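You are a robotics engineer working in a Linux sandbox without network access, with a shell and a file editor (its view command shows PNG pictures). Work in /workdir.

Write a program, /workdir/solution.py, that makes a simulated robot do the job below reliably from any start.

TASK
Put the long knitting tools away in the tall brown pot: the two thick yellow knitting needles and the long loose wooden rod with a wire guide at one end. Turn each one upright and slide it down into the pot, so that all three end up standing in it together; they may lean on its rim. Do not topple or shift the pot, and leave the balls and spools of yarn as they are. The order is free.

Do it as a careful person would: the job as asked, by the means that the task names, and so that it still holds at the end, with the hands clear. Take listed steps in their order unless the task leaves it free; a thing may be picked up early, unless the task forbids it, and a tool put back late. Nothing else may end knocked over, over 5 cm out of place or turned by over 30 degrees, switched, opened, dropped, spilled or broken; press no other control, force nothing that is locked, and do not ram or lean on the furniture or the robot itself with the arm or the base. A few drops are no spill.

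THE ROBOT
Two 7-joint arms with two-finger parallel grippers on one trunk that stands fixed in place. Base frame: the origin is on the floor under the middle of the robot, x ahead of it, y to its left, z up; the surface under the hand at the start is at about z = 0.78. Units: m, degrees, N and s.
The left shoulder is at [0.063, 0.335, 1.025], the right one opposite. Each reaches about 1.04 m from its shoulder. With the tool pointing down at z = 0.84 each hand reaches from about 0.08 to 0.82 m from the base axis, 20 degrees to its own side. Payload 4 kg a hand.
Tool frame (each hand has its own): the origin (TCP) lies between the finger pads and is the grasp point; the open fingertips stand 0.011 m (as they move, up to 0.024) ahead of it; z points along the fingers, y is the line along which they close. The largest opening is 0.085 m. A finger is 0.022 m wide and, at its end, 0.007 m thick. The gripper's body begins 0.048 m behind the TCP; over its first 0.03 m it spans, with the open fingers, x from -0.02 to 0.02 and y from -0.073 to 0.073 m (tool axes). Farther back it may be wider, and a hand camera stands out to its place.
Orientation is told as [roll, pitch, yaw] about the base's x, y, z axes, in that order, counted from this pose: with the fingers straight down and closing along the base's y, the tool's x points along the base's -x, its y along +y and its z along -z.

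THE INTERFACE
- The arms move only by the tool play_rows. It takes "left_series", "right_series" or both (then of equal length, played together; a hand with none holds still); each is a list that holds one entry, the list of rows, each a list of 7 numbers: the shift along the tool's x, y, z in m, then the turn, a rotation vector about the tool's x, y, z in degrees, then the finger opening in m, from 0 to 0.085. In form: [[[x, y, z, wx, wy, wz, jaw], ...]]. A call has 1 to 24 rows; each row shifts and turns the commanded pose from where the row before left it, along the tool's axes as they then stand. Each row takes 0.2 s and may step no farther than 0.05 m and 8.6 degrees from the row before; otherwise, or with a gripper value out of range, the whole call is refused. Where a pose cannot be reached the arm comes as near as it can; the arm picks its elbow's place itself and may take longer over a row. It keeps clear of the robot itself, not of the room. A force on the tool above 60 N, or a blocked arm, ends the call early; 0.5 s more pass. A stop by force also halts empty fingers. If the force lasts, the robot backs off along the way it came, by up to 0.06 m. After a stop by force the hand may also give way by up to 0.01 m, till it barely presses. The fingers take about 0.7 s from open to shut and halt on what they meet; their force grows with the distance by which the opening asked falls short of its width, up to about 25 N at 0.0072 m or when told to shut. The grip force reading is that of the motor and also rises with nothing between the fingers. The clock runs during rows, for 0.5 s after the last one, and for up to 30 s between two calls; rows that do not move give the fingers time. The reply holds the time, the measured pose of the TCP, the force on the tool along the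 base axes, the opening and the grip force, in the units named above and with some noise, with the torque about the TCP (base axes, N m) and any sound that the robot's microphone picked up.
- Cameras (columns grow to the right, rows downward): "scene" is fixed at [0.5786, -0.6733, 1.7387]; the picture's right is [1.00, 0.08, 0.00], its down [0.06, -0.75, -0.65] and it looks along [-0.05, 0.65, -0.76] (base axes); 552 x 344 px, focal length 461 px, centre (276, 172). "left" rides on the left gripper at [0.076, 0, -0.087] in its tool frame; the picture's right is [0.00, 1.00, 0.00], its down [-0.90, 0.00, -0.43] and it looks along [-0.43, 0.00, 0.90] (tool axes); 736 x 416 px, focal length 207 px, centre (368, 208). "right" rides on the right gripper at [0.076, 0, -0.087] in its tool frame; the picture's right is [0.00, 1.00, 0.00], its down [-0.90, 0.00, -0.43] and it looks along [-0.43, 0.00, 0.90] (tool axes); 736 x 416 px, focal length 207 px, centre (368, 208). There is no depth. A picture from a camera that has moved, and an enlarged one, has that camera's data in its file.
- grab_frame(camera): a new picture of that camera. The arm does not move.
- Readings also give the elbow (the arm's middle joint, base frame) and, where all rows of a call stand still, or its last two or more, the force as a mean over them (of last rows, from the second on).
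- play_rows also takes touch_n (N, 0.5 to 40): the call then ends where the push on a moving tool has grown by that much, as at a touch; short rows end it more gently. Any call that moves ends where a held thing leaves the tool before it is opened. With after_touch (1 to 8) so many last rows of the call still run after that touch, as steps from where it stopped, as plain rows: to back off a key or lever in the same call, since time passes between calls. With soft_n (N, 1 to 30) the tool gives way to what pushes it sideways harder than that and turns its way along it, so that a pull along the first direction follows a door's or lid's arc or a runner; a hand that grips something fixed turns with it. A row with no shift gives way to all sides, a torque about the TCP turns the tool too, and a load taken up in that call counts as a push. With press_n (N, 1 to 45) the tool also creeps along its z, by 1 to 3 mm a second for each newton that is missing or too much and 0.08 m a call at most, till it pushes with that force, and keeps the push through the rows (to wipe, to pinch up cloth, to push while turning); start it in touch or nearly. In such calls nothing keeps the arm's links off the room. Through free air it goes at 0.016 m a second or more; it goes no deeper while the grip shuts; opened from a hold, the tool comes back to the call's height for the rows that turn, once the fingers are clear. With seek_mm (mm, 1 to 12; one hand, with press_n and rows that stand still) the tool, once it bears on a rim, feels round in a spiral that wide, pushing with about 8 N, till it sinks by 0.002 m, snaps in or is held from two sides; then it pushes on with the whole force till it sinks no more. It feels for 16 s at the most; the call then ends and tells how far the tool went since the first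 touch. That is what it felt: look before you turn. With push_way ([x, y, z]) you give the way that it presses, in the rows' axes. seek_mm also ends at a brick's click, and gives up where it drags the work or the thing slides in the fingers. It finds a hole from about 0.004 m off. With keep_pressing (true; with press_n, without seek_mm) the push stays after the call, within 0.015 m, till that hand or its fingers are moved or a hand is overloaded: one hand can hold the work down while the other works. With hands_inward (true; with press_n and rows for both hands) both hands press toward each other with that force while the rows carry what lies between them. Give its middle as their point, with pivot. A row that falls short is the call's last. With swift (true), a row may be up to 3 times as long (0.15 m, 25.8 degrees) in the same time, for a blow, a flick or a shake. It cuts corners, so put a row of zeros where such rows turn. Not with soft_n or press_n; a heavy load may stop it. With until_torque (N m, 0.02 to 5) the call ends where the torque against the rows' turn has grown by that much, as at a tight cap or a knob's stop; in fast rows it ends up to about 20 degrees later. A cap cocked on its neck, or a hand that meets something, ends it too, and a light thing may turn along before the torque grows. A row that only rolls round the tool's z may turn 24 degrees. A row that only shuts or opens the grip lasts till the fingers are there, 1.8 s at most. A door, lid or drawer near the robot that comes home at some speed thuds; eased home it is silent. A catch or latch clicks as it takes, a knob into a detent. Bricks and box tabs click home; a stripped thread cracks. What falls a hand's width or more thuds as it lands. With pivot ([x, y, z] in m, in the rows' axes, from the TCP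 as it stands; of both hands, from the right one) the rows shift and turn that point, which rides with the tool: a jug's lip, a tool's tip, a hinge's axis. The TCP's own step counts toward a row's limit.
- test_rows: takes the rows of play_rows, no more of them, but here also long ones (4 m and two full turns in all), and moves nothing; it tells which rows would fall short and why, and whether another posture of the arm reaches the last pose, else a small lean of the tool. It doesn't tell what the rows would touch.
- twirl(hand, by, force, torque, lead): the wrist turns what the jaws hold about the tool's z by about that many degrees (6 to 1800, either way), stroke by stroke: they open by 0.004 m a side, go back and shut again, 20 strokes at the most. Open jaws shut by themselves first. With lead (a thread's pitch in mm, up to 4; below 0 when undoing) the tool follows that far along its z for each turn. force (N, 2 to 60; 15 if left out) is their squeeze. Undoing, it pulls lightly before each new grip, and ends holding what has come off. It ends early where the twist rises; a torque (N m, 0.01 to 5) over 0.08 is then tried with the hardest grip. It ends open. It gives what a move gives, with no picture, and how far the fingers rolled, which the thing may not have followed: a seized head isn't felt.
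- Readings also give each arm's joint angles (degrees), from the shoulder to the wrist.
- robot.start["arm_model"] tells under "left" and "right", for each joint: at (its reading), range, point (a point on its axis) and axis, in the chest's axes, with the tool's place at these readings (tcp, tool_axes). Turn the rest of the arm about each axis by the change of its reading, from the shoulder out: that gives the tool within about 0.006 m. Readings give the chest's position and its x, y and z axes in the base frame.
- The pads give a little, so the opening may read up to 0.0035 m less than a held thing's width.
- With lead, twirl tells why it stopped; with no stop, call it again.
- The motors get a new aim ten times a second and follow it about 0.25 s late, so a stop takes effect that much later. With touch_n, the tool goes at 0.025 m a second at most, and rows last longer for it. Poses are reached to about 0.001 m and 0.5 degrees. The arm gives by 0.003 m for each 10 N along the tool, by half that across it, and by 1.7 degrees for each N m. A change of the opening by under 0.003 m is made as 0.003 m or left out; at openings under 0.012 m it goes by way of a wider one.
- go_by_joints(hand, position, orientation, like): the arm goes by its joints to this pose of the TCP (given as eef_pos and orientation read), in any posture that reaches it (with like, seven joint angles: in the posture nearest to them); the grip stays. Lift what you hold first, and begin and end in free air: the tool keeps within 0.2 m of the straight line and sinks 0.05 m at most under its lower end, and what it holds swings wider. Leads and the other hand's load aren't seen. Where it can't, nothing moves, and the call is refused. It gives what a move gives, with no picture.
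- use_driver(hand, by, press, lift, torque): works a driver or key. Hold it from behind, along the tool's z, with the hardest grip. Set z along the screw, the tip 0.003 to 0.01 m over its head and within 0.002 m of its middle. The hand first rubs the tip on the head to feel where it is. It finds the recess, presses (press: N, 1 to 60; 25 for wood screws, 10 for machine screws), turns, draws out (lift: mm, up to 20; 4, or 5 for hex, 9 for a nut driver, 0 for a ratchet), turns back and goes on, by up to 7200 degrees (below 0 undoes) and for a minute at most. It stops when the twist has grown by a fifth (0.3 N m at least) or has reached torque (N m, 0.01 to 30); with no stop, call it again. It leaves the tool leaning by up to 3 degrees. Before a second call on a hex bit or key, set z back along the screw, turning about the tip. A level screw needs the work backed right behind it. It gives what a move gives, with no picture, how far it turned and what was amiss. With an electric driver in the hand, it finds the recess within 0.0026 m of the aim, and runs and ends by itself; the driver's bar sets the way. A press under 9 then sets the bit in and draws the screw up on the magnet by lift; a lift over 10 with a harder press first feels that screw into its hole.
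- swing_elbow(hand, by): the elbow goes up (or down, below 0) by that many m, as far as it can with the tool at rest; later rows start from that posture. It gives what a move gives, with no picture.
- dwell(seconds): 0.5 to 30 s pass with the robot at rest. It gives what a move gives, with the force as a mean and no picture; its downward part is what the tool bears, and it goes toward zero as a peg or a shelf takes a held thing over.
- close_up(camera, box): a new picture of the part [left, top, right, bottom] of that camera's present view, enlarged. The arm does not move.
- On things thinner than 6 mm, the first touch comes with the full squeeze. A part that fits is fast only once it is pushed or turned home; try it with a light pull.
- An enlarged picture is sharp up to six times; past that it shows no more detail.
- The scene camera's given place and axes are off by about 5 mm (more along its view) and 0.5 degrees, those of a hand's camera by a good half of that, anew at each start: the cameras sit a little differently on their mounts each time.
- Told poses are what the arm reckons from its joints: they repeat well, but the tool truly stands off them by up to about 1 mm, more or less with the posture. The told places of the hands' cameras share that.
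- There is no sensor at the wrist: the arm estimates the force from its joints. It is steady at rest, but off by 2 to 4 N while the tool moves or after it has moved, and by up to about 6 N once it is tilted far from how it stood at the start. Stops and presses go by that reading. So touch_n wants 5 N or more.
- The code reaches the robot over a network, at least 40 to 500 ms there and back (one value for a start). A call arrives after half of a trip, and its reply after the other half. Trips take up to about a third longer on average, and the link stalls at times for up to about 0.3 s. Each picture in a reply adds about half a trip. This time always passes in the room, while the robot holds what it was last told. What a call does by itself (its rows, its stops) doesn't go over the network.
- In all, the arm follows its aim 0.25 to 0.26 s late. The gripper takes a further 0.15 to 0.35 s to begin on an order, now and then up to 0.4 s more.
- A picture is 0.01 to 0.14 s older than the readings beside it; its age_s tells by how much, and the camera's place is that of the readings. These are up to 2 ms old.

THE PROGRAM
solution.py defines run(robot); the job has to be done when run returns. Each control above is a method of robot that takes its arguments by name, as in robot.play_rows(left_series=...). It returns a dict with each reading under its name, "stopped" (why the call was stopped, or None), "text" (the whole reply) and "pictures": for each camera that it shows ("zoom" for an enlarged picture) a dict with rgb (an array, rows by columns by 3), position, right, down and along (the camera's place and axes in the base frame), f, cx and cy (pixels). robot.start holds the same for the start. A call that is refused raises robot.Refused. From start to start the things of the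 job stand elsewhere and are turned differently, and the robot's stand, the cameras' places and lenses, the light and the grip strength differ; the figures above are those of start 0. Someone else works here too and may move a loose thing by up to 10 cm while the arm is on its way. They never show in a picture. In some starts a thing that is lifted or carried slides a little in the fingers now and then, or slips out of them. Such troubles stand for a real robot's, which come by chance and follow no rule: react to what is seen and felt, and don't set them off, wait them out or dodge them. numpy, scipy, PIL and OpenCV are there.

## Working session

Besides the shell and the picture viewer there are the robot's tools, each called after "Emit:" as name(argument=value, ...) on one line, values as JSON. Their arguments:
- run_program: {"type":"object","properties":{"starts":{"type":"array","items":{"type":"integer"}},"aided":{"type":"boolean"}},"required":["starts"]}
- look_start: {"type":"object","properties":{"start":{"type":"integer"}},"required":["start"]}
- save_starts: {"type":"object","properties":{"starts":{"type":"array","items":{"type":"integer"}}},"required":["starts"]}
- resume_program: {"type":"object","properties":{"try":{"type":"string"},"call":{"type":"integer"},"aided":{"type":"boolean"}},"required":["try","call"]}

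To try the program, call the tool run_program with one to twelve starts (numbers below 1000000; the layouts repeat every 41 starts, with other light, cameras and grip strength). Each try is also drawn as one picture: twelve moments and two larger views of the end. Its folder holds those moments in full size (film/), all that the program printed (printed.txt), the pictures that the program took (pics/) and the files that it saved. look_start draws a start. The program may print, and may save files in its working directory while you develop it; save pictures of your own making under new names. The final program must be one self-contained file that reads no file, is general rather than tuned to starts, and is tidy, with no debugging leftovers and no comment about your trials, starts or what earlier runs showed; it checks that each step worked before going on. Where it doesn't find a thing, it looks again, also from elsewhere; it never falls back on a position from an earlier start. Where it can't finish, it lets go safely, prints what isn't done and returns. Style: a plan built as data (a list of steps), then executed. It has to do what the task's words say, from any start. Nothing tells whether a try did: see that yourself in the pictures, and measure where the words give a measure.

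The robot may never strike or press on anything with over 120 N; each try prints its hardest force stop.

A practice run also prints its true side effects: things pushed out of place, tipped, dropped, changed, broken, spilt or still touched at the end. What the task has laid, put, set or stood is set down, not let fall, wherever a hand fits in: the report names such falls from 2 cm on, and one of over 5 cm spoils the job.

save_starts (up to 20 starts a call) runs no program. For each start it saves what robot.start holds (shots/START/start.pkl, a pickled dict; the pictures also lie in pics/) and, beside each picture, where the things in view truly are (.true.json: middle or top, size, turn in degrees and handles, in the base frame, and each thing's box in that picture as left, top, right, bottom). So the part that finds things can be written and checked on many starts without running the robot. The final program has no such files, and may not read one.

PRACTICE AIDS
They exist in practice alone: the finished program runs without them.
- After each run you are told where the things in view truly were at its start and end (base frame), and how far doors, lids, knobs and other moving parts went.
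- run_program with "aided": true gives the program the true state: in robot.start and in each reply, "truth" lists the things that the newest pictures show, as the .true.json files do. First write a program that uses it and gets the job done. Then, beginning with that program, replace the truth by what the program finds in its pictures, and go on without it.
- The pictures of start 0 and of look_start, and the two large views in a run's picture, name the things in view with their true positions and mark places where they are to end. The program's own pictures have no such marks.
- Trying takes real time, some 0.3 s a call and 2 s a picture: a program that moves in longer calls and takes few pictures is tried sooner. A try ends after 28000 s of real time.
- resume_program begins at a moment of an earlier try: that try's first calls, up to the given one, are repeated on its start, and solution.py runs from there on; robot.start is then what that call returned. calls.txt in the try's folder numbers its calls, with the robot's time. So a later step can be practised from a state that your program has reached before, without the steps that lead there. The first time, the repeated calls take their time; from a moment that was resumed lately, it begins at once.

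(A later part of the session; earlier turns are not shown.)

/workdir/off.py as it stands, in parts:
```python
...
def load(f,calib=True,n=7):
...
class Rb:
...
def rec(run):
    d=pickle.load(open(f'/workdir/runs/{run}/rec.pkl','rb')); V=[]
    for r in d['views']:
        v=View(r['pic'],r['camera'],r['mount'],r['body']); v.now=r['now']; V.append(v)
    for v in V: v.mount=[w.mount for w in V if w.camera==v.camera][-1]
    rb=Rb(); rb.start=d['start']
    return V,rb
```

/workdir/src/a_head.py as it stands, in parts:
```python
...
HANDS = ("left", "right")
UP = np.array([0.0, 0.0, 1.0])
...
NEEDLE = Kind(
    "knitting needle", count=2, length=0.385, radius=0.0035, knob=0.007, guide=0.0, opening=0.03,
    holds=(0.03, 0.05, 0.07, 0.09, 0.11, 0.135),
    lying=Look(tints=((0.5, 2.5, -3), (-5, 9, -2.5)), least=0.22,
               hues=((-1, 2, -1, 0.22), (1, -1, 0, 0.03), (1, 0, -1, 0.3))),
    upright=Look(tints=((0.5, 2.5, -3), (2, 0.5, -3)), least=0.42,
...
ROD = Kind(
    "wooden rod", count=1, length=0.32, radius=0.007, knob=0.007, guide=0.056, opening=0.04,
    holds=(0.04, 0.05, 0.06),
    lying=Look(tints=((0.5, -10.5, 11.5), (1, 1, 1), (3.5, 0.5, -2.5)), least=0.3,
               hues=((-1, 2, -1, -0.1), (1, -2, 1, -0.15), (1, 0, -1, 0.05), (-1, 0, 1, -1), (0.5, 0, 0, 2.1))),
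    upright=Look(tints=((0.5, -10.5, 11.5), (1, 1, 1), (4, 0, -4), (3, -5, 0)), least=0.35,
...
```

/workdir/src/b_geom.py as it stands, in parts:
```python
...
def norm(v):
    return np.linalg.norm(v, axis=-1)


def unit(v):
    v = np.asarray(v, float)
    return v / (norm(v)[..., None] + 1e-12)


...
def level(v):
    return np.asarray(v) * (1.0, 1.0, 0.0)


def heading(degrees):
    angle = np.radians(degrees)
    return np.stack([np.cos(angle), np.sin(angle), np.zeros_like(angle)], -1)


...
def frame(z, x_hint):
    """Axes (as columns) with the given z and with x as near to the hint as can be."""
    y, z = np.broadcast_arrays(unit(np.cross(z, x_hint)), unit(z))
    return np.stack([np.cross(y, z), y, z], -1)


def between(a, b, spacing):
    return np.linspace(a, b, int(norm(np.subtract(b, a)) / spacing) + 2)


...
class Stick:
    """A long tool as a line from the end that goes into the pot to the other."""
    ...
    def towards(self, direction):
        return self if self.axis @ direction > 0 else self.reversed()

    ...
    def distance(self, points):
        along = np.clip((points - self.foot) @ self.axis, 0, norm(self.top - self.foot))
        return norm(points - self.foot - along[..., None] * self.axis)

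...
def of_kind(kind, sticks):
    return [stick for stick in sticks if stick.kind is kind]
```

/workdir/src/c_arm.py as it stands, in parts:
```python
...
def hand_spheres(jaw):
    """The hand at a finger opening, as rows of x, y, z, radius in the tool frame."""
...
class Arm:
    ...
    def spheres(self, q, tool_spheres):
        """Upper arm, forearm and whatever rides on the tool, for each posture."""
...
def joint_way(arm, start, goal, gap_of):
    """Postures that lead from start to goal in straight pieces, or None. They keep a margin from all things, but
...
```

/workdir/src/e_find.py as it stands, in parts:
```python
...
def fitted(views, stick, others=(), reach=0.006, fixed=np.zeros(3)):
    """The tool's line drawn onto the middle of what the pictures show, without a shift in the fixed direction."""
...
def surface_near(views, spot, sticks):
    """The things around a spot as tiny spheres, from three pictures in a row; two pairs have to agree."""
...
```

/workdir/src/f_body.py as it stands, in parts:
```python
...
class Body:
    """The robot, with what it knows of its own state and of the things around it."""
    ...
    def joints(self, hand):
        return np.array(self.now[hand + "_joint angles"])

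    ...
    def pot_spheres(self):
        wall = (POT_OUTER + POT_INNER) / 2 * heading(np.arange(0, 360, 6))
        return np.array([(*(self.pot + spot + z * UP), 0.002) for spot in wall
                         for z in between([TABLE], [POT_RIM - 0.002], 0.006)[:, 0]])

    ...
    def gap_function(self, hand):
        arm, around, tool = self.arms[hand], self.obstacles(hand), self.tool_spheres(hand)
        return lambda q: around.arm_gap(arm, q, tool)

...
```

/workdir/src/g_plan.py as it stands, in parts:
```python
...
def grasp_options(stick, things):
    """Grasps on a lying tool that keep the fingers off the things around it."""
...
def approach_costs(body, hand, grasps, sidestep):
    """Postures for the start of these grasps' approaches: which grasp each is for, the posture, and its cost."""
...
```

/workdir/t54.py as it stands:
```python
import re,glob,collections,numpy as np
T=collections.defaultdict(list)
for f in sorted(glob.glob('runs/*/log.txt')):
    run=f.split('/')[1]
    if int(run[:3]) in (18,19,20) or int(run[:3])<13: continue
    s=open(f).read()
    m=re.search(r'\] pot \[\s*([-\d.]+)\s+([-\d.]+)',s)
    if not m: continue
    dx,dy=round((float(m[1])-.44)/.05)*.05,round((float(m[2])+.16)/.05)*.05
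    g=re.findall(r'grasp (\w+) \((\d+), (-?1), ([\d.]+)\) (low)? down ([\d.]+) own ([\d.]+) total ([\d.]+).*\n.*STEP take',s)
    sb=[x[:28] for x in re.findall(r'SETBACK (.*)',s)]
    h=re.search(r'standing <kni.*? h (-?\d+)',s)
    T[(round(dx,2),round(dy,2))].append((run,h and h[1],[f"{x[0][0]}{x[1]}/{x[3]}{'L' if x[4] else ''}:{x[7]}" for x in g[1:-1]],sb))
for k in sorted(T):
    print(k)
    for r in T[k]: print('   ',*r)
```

View /workdir/runs/022_start133/film.png

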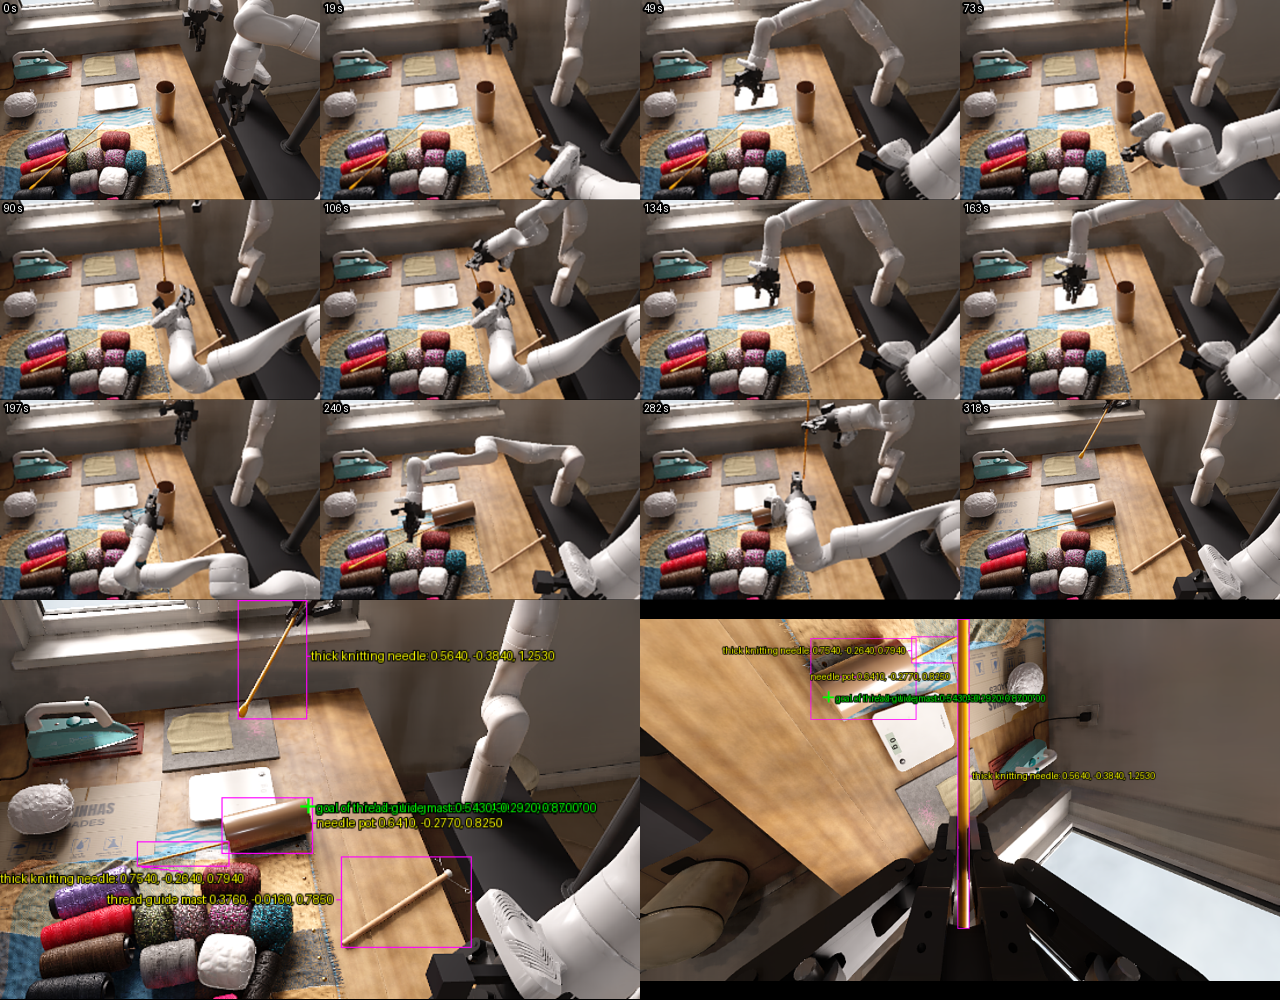

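```bash
cd /workdir && cat > t57.py <<'EOF'
from off import *
from PIL import Image
V,rb=rec('022_start133')
b=Body(rb); b.pot=np.array([.49,-.26,0])
A=Stick(NEEDLE,np.array([0.475,-0.266,0.8]),np.array([0.573,-0.23,1.17]))
A2=Stick(NEEDLE,np.array([0.476,-0.269,0.797]),np.array([0.575,-0.257,1.168]))
arm=b.arms['right']
for i in range(18,35):
    q=np.array(V[i].now['right_joint angles'])
    sp=arm.spheres(q,hand_spheres(V[i].now['right_width']))[0]
    print(i,V[i].camera,V[i].now['clock'],q,'elbow',V[i].now['right_elbow'],[round(float((a.distance(sp[:,:3])-sp[:,3]).min()),3) for a in (A,A2)])
for i,j in ((29,30),(32,33)):
    qs=np.linspace(V[i].now['right_joint angles'],V[j].now['right_joint angles'],15)
    sp=arm.spheres(qs,hand_spheres(.085)); print((A2.distance(sp[...,:3])-sp[...,3]).min(1))
ims=[cv2.resize(V[i].rgb,(552,312)) for i in (26,27,29,30,32,33)]
Image.fromarray(np.vstack([np.hstack(ims[k:k+2]) for k in (0,2,4)])).save('v57.png')
EOF
python3 t57.py; ls runs/022_start133/film/
```

```text
18 right 118.2 [ 34.8  10.3 -16.   92.3  48.6  82.4  95.7] elbow [0.123, -0.2932, 1.4391] [0.09, 0.103]
19 right 134.7 [ -3.1  35.9  -1.4  77.1 -30.4  55.3  51.3] elbow [0.306, -0.3493, 1.3661] [0.051, 0.031]
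20 right 136.9 [-10.   45.8  -1.   62.2 -29.9  63.   54.9] elbow [0.3561, -0.3878, 1.318] [0.124, 0.116]
21 right 139.1 [ -6.4  40.6  -0.4  70.2 -31.   59.3  54.1] elbow [0.3319, -0.366, 1.344] [0.085, 0.08]
22 right 149.5 [ -4.4  49.6  -3.1  72.3 -33.3  47.1  57.7] elbow [0.379, -0.3602, 1.2979] [0.073, 0.047]
23 left 168.1 [ -4.1  41.8  -1.6  63.2 -28.7  62.   48.2] elbow [0.3391, -0.355, 1.3391] [0.092, 0.075]
24 left 171.6 [ -4.1  41.8  -1.6  63.1 -28.7  62.1  48.2] elbow [0.3391, -0.3551, 1.3379] [0.092, 0.075]
25 right 174.8 [-16.   32.7  -0.4  64.1 -48.6  73.8  49.7] elbow [0.2769, -0.3979, 1.3791] [0.071, 0.065]
26 right 179.7 [-21.7   3.    4.7  90.1 -42.6  93.5  25.1] elbow [0.0791, -0.343, 1.4452] [0.144, 0.136]
27 left 193.6 [-21.6   3.1   4.7  90.  -42.6  93.6  25. ] elbow [0.0799, -0.3439, 1.4449] [0.144, 0.136]
28 left 195.9 [-21.6   3.1   4.7  90.  -42.6  93.6  25. ] elbow [0.08, -0.3441, 1.4449] [0.144, 0.136]
29 left 197.9 [-21.6   3.1   4.7  90.  -42.6  93.6  25. ] elbow [0.08, -0.3441, 1.4449] [0.144, 0.136]
30 right 215.7 [-15.8  41.7  -9.8  80.5 -61.5  51.4  77.2] elbow [0.3271, -0.4108, 1.34] [0.089, 0.08]
31 right 217.9 [-18.9  53.6  -7.3  63.  -57.5  59.3  74.3] elbow [0.378, -0.4451, 1.2749] [0.167, 0.159]
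32 right 220.1 [-17.7  47.5  -9.1  72.5 -59.1  54.9  76. ] elbow [0.3531, -0.4302, 1.3098] [0.125, 0.121]
33 right 232.5 [ -5.6  75.1  10.6  31.1 -66.8  78.   57.1] elbow [0.4641, -0.3752, 1.132] [0.096, 0.075]
34 left 260.9 [45.5  6.2 -5.2 88.4 65.3 93.4 83.2] elbow [0.0948, -0.3019, 1.4431] [0.123, 0.122]
[0.136 0.106 0.078 0.051 0.03  0.023 0.023 0.001 0.003 0.    0.009 0.03  0.051 0.069 0.08 ]
[0.121 0.133 0.139 0.138 0.136 0.131 0.127 0.123 0.117 0.11  0.103 0.096 0.089 0.083 0.075]
00_0s.png
01_19s.png
02_49s.png
03_73s.png
04_90s.png
05_106s.png
06_134s.png
07_163s.png
08_197s.png
09_240s.png
10_282s.png
11_318s.png
```

View /workdir/v57.png

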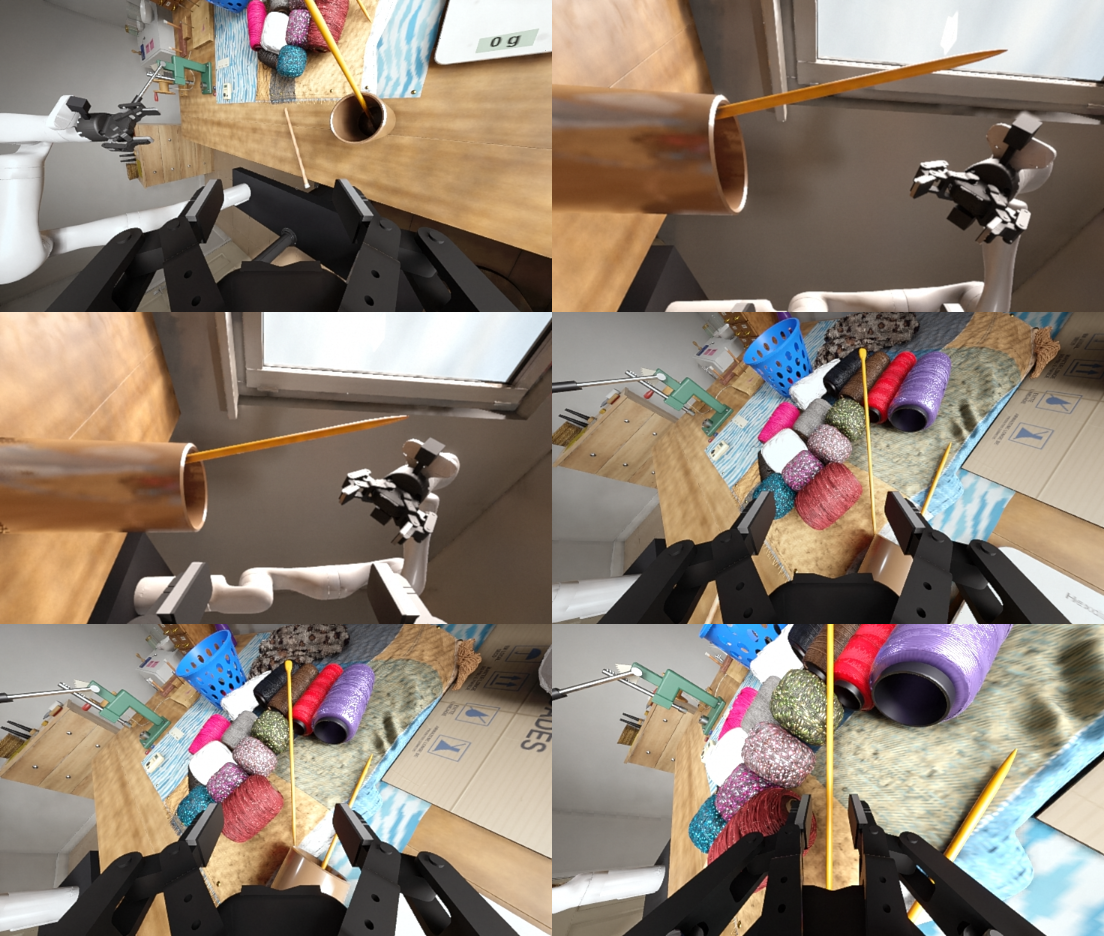

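```bash
cd /workdir && cat > t58.py <<'EOF'
from off import *
V,rb=rec('022_start133')
b=Body(rb); b.pot=np.array([0.492,-0.2588,0]); b.now=V[29].now
A2=Stick(NEEDLE,np.array([0.476,-0.269,0.797]),np.array([0.575,-0.257,1.168])); b.standing=[A2]
arm=b.arms['right']; goal=np.array([-16.7173,47.364,-6.9182,72.589,-60.8632,55.9475,77.0111])
g=b.gap_function('right'); way=joint_way(arm,b.joints('right'),goal,g); print(way)
for a,c in zip([b.joints('right'),*way],way):
    qs=between(a,c,6); sp=arm.spheres(qs,hand_spheres(.085))
    d=A2.distance(sp[...,:3])-sp[...,3]
    print('needle',d.min(1)); print('all',g(qs).reshape(len(qs),-1).min(1))
EOF
python3 t58.py; python3 - <<'EOF'
import json,glob
f=sorted(glob.glob('/workdir/shots/0/pics/*scene*.true.json'))[0]
d=json.load(open(f)); d=d if isinstance(d,list) else d.get('things',d.get('truth',[]))
for x in d:
    if 'needle' in x['name']: print({k:v for k,v in x.items() if k!='box'})
EOF
grep -h -B3 "met something near\|did not close" runs/02[12]*/log.txt runs/017*/log.txt | grep -v "stopped\|tight" | cut -c1-150
```

```text
[array([-16.717,  47.364,  -6.918,  72.589, -60.863,  55.947,  77.011])]
needle [ 0.136  0.106  0.078  0.053  0.039  0.027  0.009 -0.006  0.002  0.017  0.035  0.056  0.078  0.099  0.12 ]
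all [ 0.065  0.063  0.061  0.05   0.035  0.023 -0.    -0.009 -0.005  0.012  0.031  0.043  0.018 -0.004 -0.025]
{'name': 'thick knitting needle', 'centre': [0.864, 0.018, 0.862], 'size': [0.016, 0.007, 0.402], 'yaw': 137.0, 'tilt': 92, 'foot_top_z': [0.85, 0.873]}
{'name': 'needle pot', 'centre': [0.44, -0.16, 0.88], 'size': [0.09, 0.09, 0.2], 'yaw': -90.0, 'tilt': 0, 'foot_top_z': [0.78, 0.98]}
{'name': 'thick knitting needle', 'centre': [0.837, -0.003, 0.844], 'size': [0.016, 0.007, 0.402], 'yaw': -48.0, 'tilt': 105, 'foot_top_z': [0.786, 0.903]}
[23 cpu 23] recheck 0.86 [ 0.0006 -0.0007 -0.0004] [-0.0001  0.0002  0.0001]
[23 cpu 23] left [-0.0031 -0.0095  0.006 ] 0.028153085786525946
[23 cpu 23] SETBACK the right hand met something near the knitting needle
--
[23 cpu 31] recheck 0.81 [-0.0006 -0.0041 -0.0014] [-0.0033 -0.0003 -0.0005]
[23 cpu 31] left [-0.0026 -0.0064  0.0068] 0.02864112856250674
[23 cpu 31] SETBACK the right hand met something near the knitting needle
--
[23 cpu 33] left [-0.0037 -0.007   0.0054] 0.027587288525986707
[23 cpu 33] width 0.0
[23 cpu 33] SETBACK the fingers did not close on the knitting needle
```

```bash
cd /workdir && python3 t54.py | grep "^(\|022_" | cut -c1-220; for k in 112 134 142; do echo == $k; grep -v "pot score\|marks\|tight\|glance\|stopped\| pot \[\|STEP\|recheck" runs/022_start$k/log.txt | cut -c1-250 | grep -B4 -A3 SETBACK | head -40; done
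```

```text
(0.0, -0.1)
    022_start91 -1 ['r25/0.135:1.71'] []
(0.0, -0.05)
    022_start94 -12 ['r25/0.135:2.0'] []
(0.0, 0.0)
    022_start84 -20 ['r25/0.135:2.49'] []
(0.0, 0.05)
    022_start102 -15 ['r35/0.135:2.03'] []
(0.05, -0.1)
    022_start112 -4 ['r35/0.135:3.01'] ['not all of the tools were fo']
    022_start133 20 ['r12/0.03L:2.88'] ['the right hand met something', 'the pot was not found', 'the pot was not found', 'the pot was not found', 'the pot was not found', 'the pot was not found', 'the tool could not be 
(0.05, -0.05)
    022_start111 3 ['r25/0.135:2.05'] []
(0.05, 0.0)
    022_start96 -17 ['r35/0.135:2.81'] []
(0.1, 0.05)
    022_start142 -20 ['r12/0.03L:5.66'] ['not all that was put in is s', 'not all that was put in is s']
(0.1, 0.1)
    022_start134 -15 ['r12/0.03L:6.25', 'r35/0.09:2.87'] ['the fingers did not close on', 'no grasp on the knitting nee']
== 112
[6 cpu 5] wooden rod guesses 122 excess [ 0.41  0.16 -0.1   0.13]
[6 cpu 6] wooden rod guesses 122 excess [0.41 0.16 0.04]
[6 cpu 8] knitting needle guesses 72 excess [0.53]
[6 cpu 8] lying <woo foot [0.525 0.042 0.792] top [ 0.234 -0.093  0.793] h -155 el 0> <kni foot [1.051 0.061 0.87 ] top [ 0.783 -0.213  0.859] h -134 el -2>
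[6 cpu 8] SETBACK not all of the tools were found
[10 cpu 12] wooden rod guesses 55 excess [0.38 0.17 0.11]
[13 cpu 13] standing [0, 0]
[13 cpu 14] knitting needle guesses 21 excess [0.43 0.22]
== 134
[22 cpu 31] close <kni foot [ 0.782 -0.007  0.787] top [1.088 0.198 0.893] h 34 el 16>
[22 cpu 33] grasp right (12, 1, 0.03) low down 0.87 own 4.64 total 6.25 [ 13.2157  51.7543   2.2406  49.7482 -26.6358  59.7042  32.2366]
[23 cpu 33] left [-0.0037 -0.007   0.0054] 0.027587288525986707
[23 cpu 33] width 0.0
[23 cpu 33] SETBACK the fingers did not close on the knitting needle
[27 cpu 38] wooden rod guesses 17 excess [0.34 0.01]
[30 cpu 39] knitting needle guesses 93 excess [0.31]
[30 cpu 39] standing <kni foot [ 0.527 -0.057  0.797] top [ 0.623 -0.084  1.168] h -16 el 75> [1, 0]
--
[30 cpu 40] lying <woo foot [0.58  0.246 0.789] top [0.289 0.111 0.787] h -155 el -0> <kni foot [1.097 0.21  0.897] top [ 0.795 -0.004  0.794] h -145 el -15>
[30 cpu 43] grasp right (35, 1, 0.11)  down 0.57 own 0.73 total 1.47 [  8.4751  53.7211   6.4472  57.9131 -67.595   51.0093  62.105 ]
[33 cpu 44] knitting needle guesses 13 excess [0.69]
[33 cpu 44] close <kni foot [ 0.792 -0.003  0.79 ] top [1.094 0.207 0.898] h 35 el 16>
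[33 cpu 47] SETBACK no grasp on the knitting needle was found
[37 cpu 50] wooden rod guesses 47 excess [0.26 0.28 0.09]
[40 cpu 52] knitting needle guesses 83 excess [0.34]
[40 cpu 52] standing <kni foot [ 0.526 -0.058  0.797] top [ 0.623 -0.084  1.168] h -15 el 75> [1, 0]
== 142
[35 cpu 38] knitting needle guesses 48 excess [0.38]
[35 cpu 38] standing <kni foot [ 0.519 -0.094  0.803] top [ 0.63  -0.144  1.167] h -24 el 71> <kni foot [ 0.533 -0.089  0.787] top [ 0.606 -0.134  1.162] h -32 el 77> [1, 0]
[38 cpu 39] knitting needle guesses 97 excess [0.34]
[38 cpu 39] standing <kni foot [ 0.519 -0.093  0.8  ] top [ 0.629 -0.144  1.164] h -25 el 72> <kni foot [ 0.533 -0.089  0.787] top [ 0.606 -0.134  1.162] h -32 el 77> [1, 0]
[38 cpu 39] SETBACK not all that was put in is seen to stand in the pot
[42 cpu 45] wooden rod guesses 43 excess [0.31 0.09 0.14 0.52]
[42 cpu 45] wooden rod guesses 43 excess [0.29 0.32 0.44]
[45 cpu 47] knitting needle guesses 92 excess [0.36]
--
[61 cpu 58] standing <kni foot [ 0.525 -0.101  0.791] top [ 0.622 -0.137  1.161] h -21 el 74> <kni foot [ 0.533 -0.088  0.787] top [ 0.607 -0.133  1.162] h -32 el 77> <woo foot [ 0.539 -0.14   0.776] top [ 0.536 -0.048  1.084] h 92 el 73> [1, 1]
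[64 cpu 60] knitting needle guesses 151 excess [0.37]
[64 cpu 61] wooden rod guesses 57 excess [0.37]
[64 cpu 61] standing <kni foot [ 0.528 -0.102  0.791] top [ 0.623 -0.138  1.162] h -21 el 75> <kni foot [ 0.533 -0.088  0.787] top [ 0.607 -0.133  1.162] h -32 el 77> <woo foot [ 0.53  -0.138  0.776] top [ 0.538 -0.049  1.084] h 85 el 74> [1, 1]
[64 cpu 61] SETBACK not all that was put in is seen to stand in the pot
[71 cpu 65] knitting needle guesses 96 excess [0.33]
[71 cpu 66] wooden rod guesses 28 excess [0.38]
[71 cpu 66] standing <kni foot [ 0.53  -0.1    0.794] top [ 0.619 -0.135  1.166] h -21 el 76> <kni foot [ 0.533 -0.087  0.787] top [ 0.606 -0.132  1.162] h -32 el 77> <woo foot [ 0.528 -0.153  0.776] top [ 0.538 -0.046  1.078] h 85 el 70> [1, 1]
```

```bash
cd /workdir && cat > t59.py <<'EOF'
from off import *
import re,sys,collections
def cases(run):
    V,rb=rec(run); L=open(f'runs/{run}/log.txt').read().splitlines(); out=[]; pot=None; standing=[]; lying=[]
    def sticks(l): return [Stick(NEEDLE if k=='kni' else ROD,np.array(a.split(),float),np.array(c.split(),float)) for k,a,c in re.findall(r'<(\w+) foot \[(.*?)\] top \[(.*?)\]',l)]
    ov=None
    for l in L:
        m=re.match(r'\[(\d+) cpu \d+\] (\w+)',l)
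        if not m: continue
        n,w=int(m[1]),m[2]
        if w=='pot' and 'score' not in l: pot=np.array(re.search(r'pot \[(.*?)\]',l)[1].split(),float)
        if w=='standing': standing=sticks(l)
        if w=='lying': lying=sticks(l); ov=V[:6] if n==6 else V[n-7:n-3]
        if w=='close' and len(standing)==1 and sticks(l) and sticks(l)[0].kind is NEEDLE:
            views=[V[n-3],V[n-1],V[n-2]]
            for v in V: v.pot=pot
            b=Body(rb); b.now=V[n-1].now; b.pot=pot; b.standing=standing
            s=sticks(l)[0].towards(heading(-146)); others=sorted(lying,key=s.offset)[1:]
            s=fitted(views+ov,s,others)
            th=surface_near(views,s.top-0.08*s.axis,[s]+of_kind(ROD,lying))
            out.append((run,n,b,s,th))
    return out
if __name__=='__main__':
    C=[c for r in ('022_start134','022_start142','022_start133','022_start112','021_start30','021_start92','021_start101','022_start96','017_start29','022_start91','022_start84') for c in cases(r)]
    pickle.dump([(r,n,b.robot.start,b.now,b.pot,[(x.foot,x.top) for x in b.standing],(s.foot,s.top),th) for r,n,b,s,th in C],open('c59.pkl','wb'))
    for r,n,b,s,th in C:
        off=b.pot-[.44,-.16,0]
        print(r,n,s.top-off,s.foot-off)
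EOF
python3 t59.py
cat > t60.py <<'EOF'
from off import *
import sys,collections
def allcases():
    for r,n,start,now,pot,st,s,th in pickle.load(open('c59.pkl','rb')):
        rb=Rb(); rb.start=start; b=Body(rb); b.now=now; b.pot=pot; b.standing=[Stick(NEEDLE,*x) for x in st]
        yield r,n,b,Stick(NEEDLE,*s),th
if __name__=='__main__':
  for r,n,b,s,th in list(allcases())[:5]:
    opts=[o for o in grasp_options(s,np.vstack([th,b.pot_spheres()])) if o.stick is s and o.style[1]==1]
    print(r,n,len(opts))
    for o in sorted(opts,key=lambda o:(o.style[2],o.style[0])):
        R=frame(s.axis,-UP); roll=np.degrees(np.arcsin(R[:,1]@o.axes[:,2]/np.cos(np.radians(o.style[0]))))
        res=[]
        for h in HANDS:
            arm=b.arms[h]; over=norm(o.position-arm.hand_length*o.axes[:,2]-arm.shoulder)-arm.span
            a=approach_costs(b,h,[o],0.0) if over<0 else []
            res.append(f"{h[0]} {over:6.3f} {min([c for *_,c in a],default=np.nan):4.1f}")
        if min(float(x.split()[1]) for x in res)<0.01: print('   ',o.style,'L' if o.low else ' ',f'roll {roll:3.0f} own {o.cost:4.1f}',*res)
EOF
python3 t60.py
```

```text
022_start134 22 [ 0.682 -0.111  0.792] [0.988 0.097 0.893]
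022_start134 33 [ 0.689 -0.105  0.794] [0.991 0.108 0.896]
022_start134 43 [ 0.683 -0.107  0.792] [0.987 0.105 0.893]
022_start142 22 [ 0.681 -0.106  0.793] [0.987 0.101 0.894]
022_start133 22 [ 0.679 -0.105  0.789] [0.985 0.101 0.894]
022_start133 33 [ 0.683 -0.104  0.788] [0.987 0.102 0.899]
022_start112 29 [ 0.681 -0.105  0.791] [0.986 0.103 0.894]
021_start30 22 [ 0.681 -0.108  0.79 ] [0.987 0.1   0.892]
021_start30 33 [ 0.68  -0.107  0.796] [0.99  0.098 0.89 ]
021_start92 22 [ 0.678 -0.11   0.79 ] [0.984 0.098 0.891]
021_start92 32 [ 0.677 -0.108  0.794] [0.988 0.097 0.89 ]
021_start101 22 [ 0.691 -0.1    0.797] [0.998 0.108 0.898]
022_start96 22 [ 0.681 -0.108  0.79 ] [0.988 0.099 0.893]
017_start29 22 [ 0.68  -0.108  0.791] [0.987 0.1   0.893]
022_start91 22 [ 0.689 -0.102  0.795] [0.994 0.107 0.897]
022_start84 22 [ 0.694 -0.105  0.795] [1.    0.104 0.894]
022_start134 22 13
    (12, 1, 0.03) L roll -12 own  3.3 l  0.075  nan r -0.046  1.6
    (25, 1, 0.03) L roll  -0 own  3.0 l -0.011  nan r -0.127  nan
    (35, 1, 0.03) L roll  -0 own  2.9 l -0.023  nan r -0.167  nan
022_start134 33 22
    (12, 1, 0.03) L roll -12 own  3.2 l  0.083  nan r -0.033  nan
    (25, 1, 0.03) L roll  -0 own  3.1 l -0.003  nan r -0.116  nan
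    (35, 1, 0.03) L roll  -0 own  2.8 l -0.014  nan r -0.155  nan
    (45, 1, 0.03) L roll  -0 own  3.4 l -0.019  nan r -0.183  nan
    (12, 1, 0.135) L roll  12 own  2.7 l  0.008  nan r  0.040  nan
022_start134 43 74
    (0, 1, 0.03) L roll   0 own  2.6 l  0.044  nan r  0.007  nan
    (12, 1, 0.03) L roll   0 own  2.1 l  0.016  nan r -0.059  nan
    (12, 1, 0.03) L roll -12 own  2.5 l  0.079  nan r -0.040  nan
    (12, 1, 0.03) L roll  12 own  2.9 l -0.046  nan r -0.069  nan
    (25, 1, 0.03) L roll  -0 own  2.2 l -0.007  nan r -0.122  nan
    (35, 1, 0.03) L roll  -0 own  2.8 l -0.019  nan r -0.162  nan
    (45, 1, 0.03) L roll  -0 own  3.6 l -0.023  nan r -0.190  nan
    (12, 1, 0.05) L roll   0 own  2.4 l  0.024  nan r -0.039  nan
    (12, 1, 0.05) L roll -12 own  2.0 l  0.086  nan r -0.021  nan
    (12, 1, 0.05) L roll -24 own  2.4 l  0.146  nan r  0.004  nan
    (25, 1, 0.05)   roll  -0 own  1.5 l  0.000  nan r -0.099  nan
    (25, 1, 0.05) L roll -12 own  2.1 l  0.058  nan r -0.084  0.9
    (25, 1, 0.05) L roll  12 own  2.6 l -0.059  nan r -0.113  nan
    (25, 1, 0.05) L roll -24 own  2.5 l  0.116  nan r -0.059  0.3
    (25, 1, 0.05) L roll  24 own  3.1 l -0.113  nan r -0.113  nan
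    (35, 1, 0.05)   roll  -0 own  1.2 l -0.012  nan r -0.138  nan
    (35, 1, 0.05) L roll -12 own  2.2 l  0.041  nan r -0.125  1.0
    (45, 1, 0.05)   roll  -0 own  2.4 l -0.017  nan r -0.161  nan
    (45, 1, 0.05) L roll -12 own  2.6 l  0.028  nan r -0.156  1.0
    (12, 1, 0.07)   roll -12 own  2.0 l  0.093  nan r -0.000  nan
    (25, 1, 0.07)   roll -12 own  1.5 l  0.064  nan r -0.062  1.3
    (25, 1, 0.07)   roll -24 own  1.5 l  0.121  nan r -0.038  0.5
    (25, 1, 0.07) L roll -36 own  2.4 l  0.176  nan r -0.011  nan
    (35, 1, 0.07)   roll  -0 own  1.5 l -0.007  nan r -0.119  nan
    (35, 1, 0.07)   roll -12 own  1.1 l  0.046  nan r -0.102  1.3
    (35, 1, 0.07)   roll -24 own  1.6 l  0.099  nan r -0.079  0.4
    (35, 1, 0.07) L roll -36 own  2.8 l  0.150  nan r -0.054  0.7
    (45, 1, 0.07)   roll  -0 own  2.0 l -0.012  nan r -0.143  nan
    (45, 1, 0.07)   roll -12 own  1.4 l  0.033  nan r -0.128  1.3
    (45, 1, 0.07)   roll -24 own  1.9 l  0.079  nan r -0.111  0.4
    (45, 1, 0.07) L roll -36 own  3.2 l  0.124  nan r -0.090  0.6
    (25, 1, 0.09)   roll -24 own  1.5 l  0.127  nan r -0.020  nan
    (35, 1, 0.09)   roll -12 own  1.6 l  0.052  nan r -0.084  1.5
    (35, 1, 0.09)   roll -24 own  1.4 l  0.104  nan r -0.061  0.5
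    (35, 1, 0.09)   roll -36 own  1.6 l  0.152  nan r -0.032  0.9
    (45, 1, 0.09) L roll  -0 own  2.7 l -0.011  nan r -0.136  nan
    (45, 1, 0.09)   roll -12 own  1.3 l  0.037  nan r -0.115  1.5
    (45, 1, 0.09)   roll -24 own  1.5 l  0.083  nan r -0.091  0.5
    (45, 1, 0.09)   roll -36 own  1.9 l  0.126  nan r -0.066  0.8
    (25, 1, 0.11)   roll -24 own  1.4 l  0.133  nan r -0.002  nan
    (35, 1, 0.11)   roll -24 own  1.6 l  0.109  nan r -0.041  0.6
    (35, 1, 0.11)   roll -36 own  1.3 l  0.157  nan r -0.014  1.8
    (45, 1, 0.11)   roll -24 own  2.0 l  0.088  nan r -0.073  0.6
    (45, 1, 0.11)   roll -36 own  1.7 l  0.130  nan r -0.050  0.9
    (35, 1, 0.135)   roll -24 own  1.9 l  0.117  nan r -0.021  2.0
    (35, 1, 0.135)   roll -36 own  1.2 l  0.164  nan r  0.007  nan
    (45, 1, 0.135) L roll -24 own  3.2 l  0.094  nan r -0.060  0.6
    (45, 1, 0.135)   roll -36 own  1.7 l  0.137  nan r -0.028  1.1
022_start142 22 21
    (12, 1, 0.03) L roll -12 own  3.5 l  0.102  nan r -0.058  2.2
    (25, 1, 0.03) L roll  -0 own  3.1 l  0.018  nan r -0.143  nan
    (35, 1, 0.03) L roll  -0 own  3.3 l  0.008  nan r -0.182  nan
    (25, 1, 0.135)   roll -24 own  1.9 l  0.165  nan r  0.004  nan
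    (35, 1, 0.135)   roll -36 own  2.0 l  0.188  nan r -0.007  nan
022_start133 22 11
    (0, 1, 0.03) L roll -12 own  3.1 l  0.177  nan r -0.068  0.4
    (12, 1, 0.03) L roll -12 own  2.8 l  0.162  nan r -0.125  0.0
    (25, 1, 0.03) L roll  -0 own  2.7 l  0.087  nan r -0.217  nan
    (12, 1, 0.135)   roll -24 own  1.6 l  0.242  nan r  0.001  nan
    (25, 1, 0.135)   roll -36 own  1.6 l  0.271  nan r -0.019  1.2
```

```bash
cd /workdir && cat > t61.py <<'EOF'
from t60 import *
from PIL import Image
tiles=[]
for r,n,b,s,th in list(allcases())[:12]:
    ax=unit(level(-s.axis)); side=np.cross(UP,ax); P=th[:,:3]
    a=(P-s.top)@ax; l=(P-s.top)@side
    top=np.zeros((200,160,3),np.uint8); sec=np.zeros((130,160,3),np.uint8)
    for i in np.argsort(P[:,2]):
        u,v=int(170-a[i]*1000),int(110-l[i]*1000)
        if 0<=u<199 and 0<=v<159: top[u:u+2,v:v+2]=cv2.applyColorMap(np.uint8([[np.clip((P[i,2]-.78)/.1*255,0,255)]]),cv2.COLORMAP_JET)[0,0][::-1]
        u=int(125-(P[i,2]-.78)*1000)
        if 0<a[i]<0.1 and 0<=u<129 and 0<=v<159: sec[u,v]=cv2.applyColorMap(np.uint8([[a[i]/.1*255]]),cv2.COLORMAP_JET)[0,0][::-1]
    top[:170,110]=255; sec[85:115,110]=255
    t=np.vstack([top,sec]); t[:,-1]=128; t[-1]=128
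    cv2.putText(t,f'{r[9:]}/{n}',(100,195),0,0.35,(255,255,255)); tiles.append(t)
Image.fromarray(np.vstack([np.hstack(tiles[:6]),np.hstack(tiles[6:12])])).resize((1440,990),0).save('v61.png')
EOF
python3 t61.py
```

```text
(no output)
```

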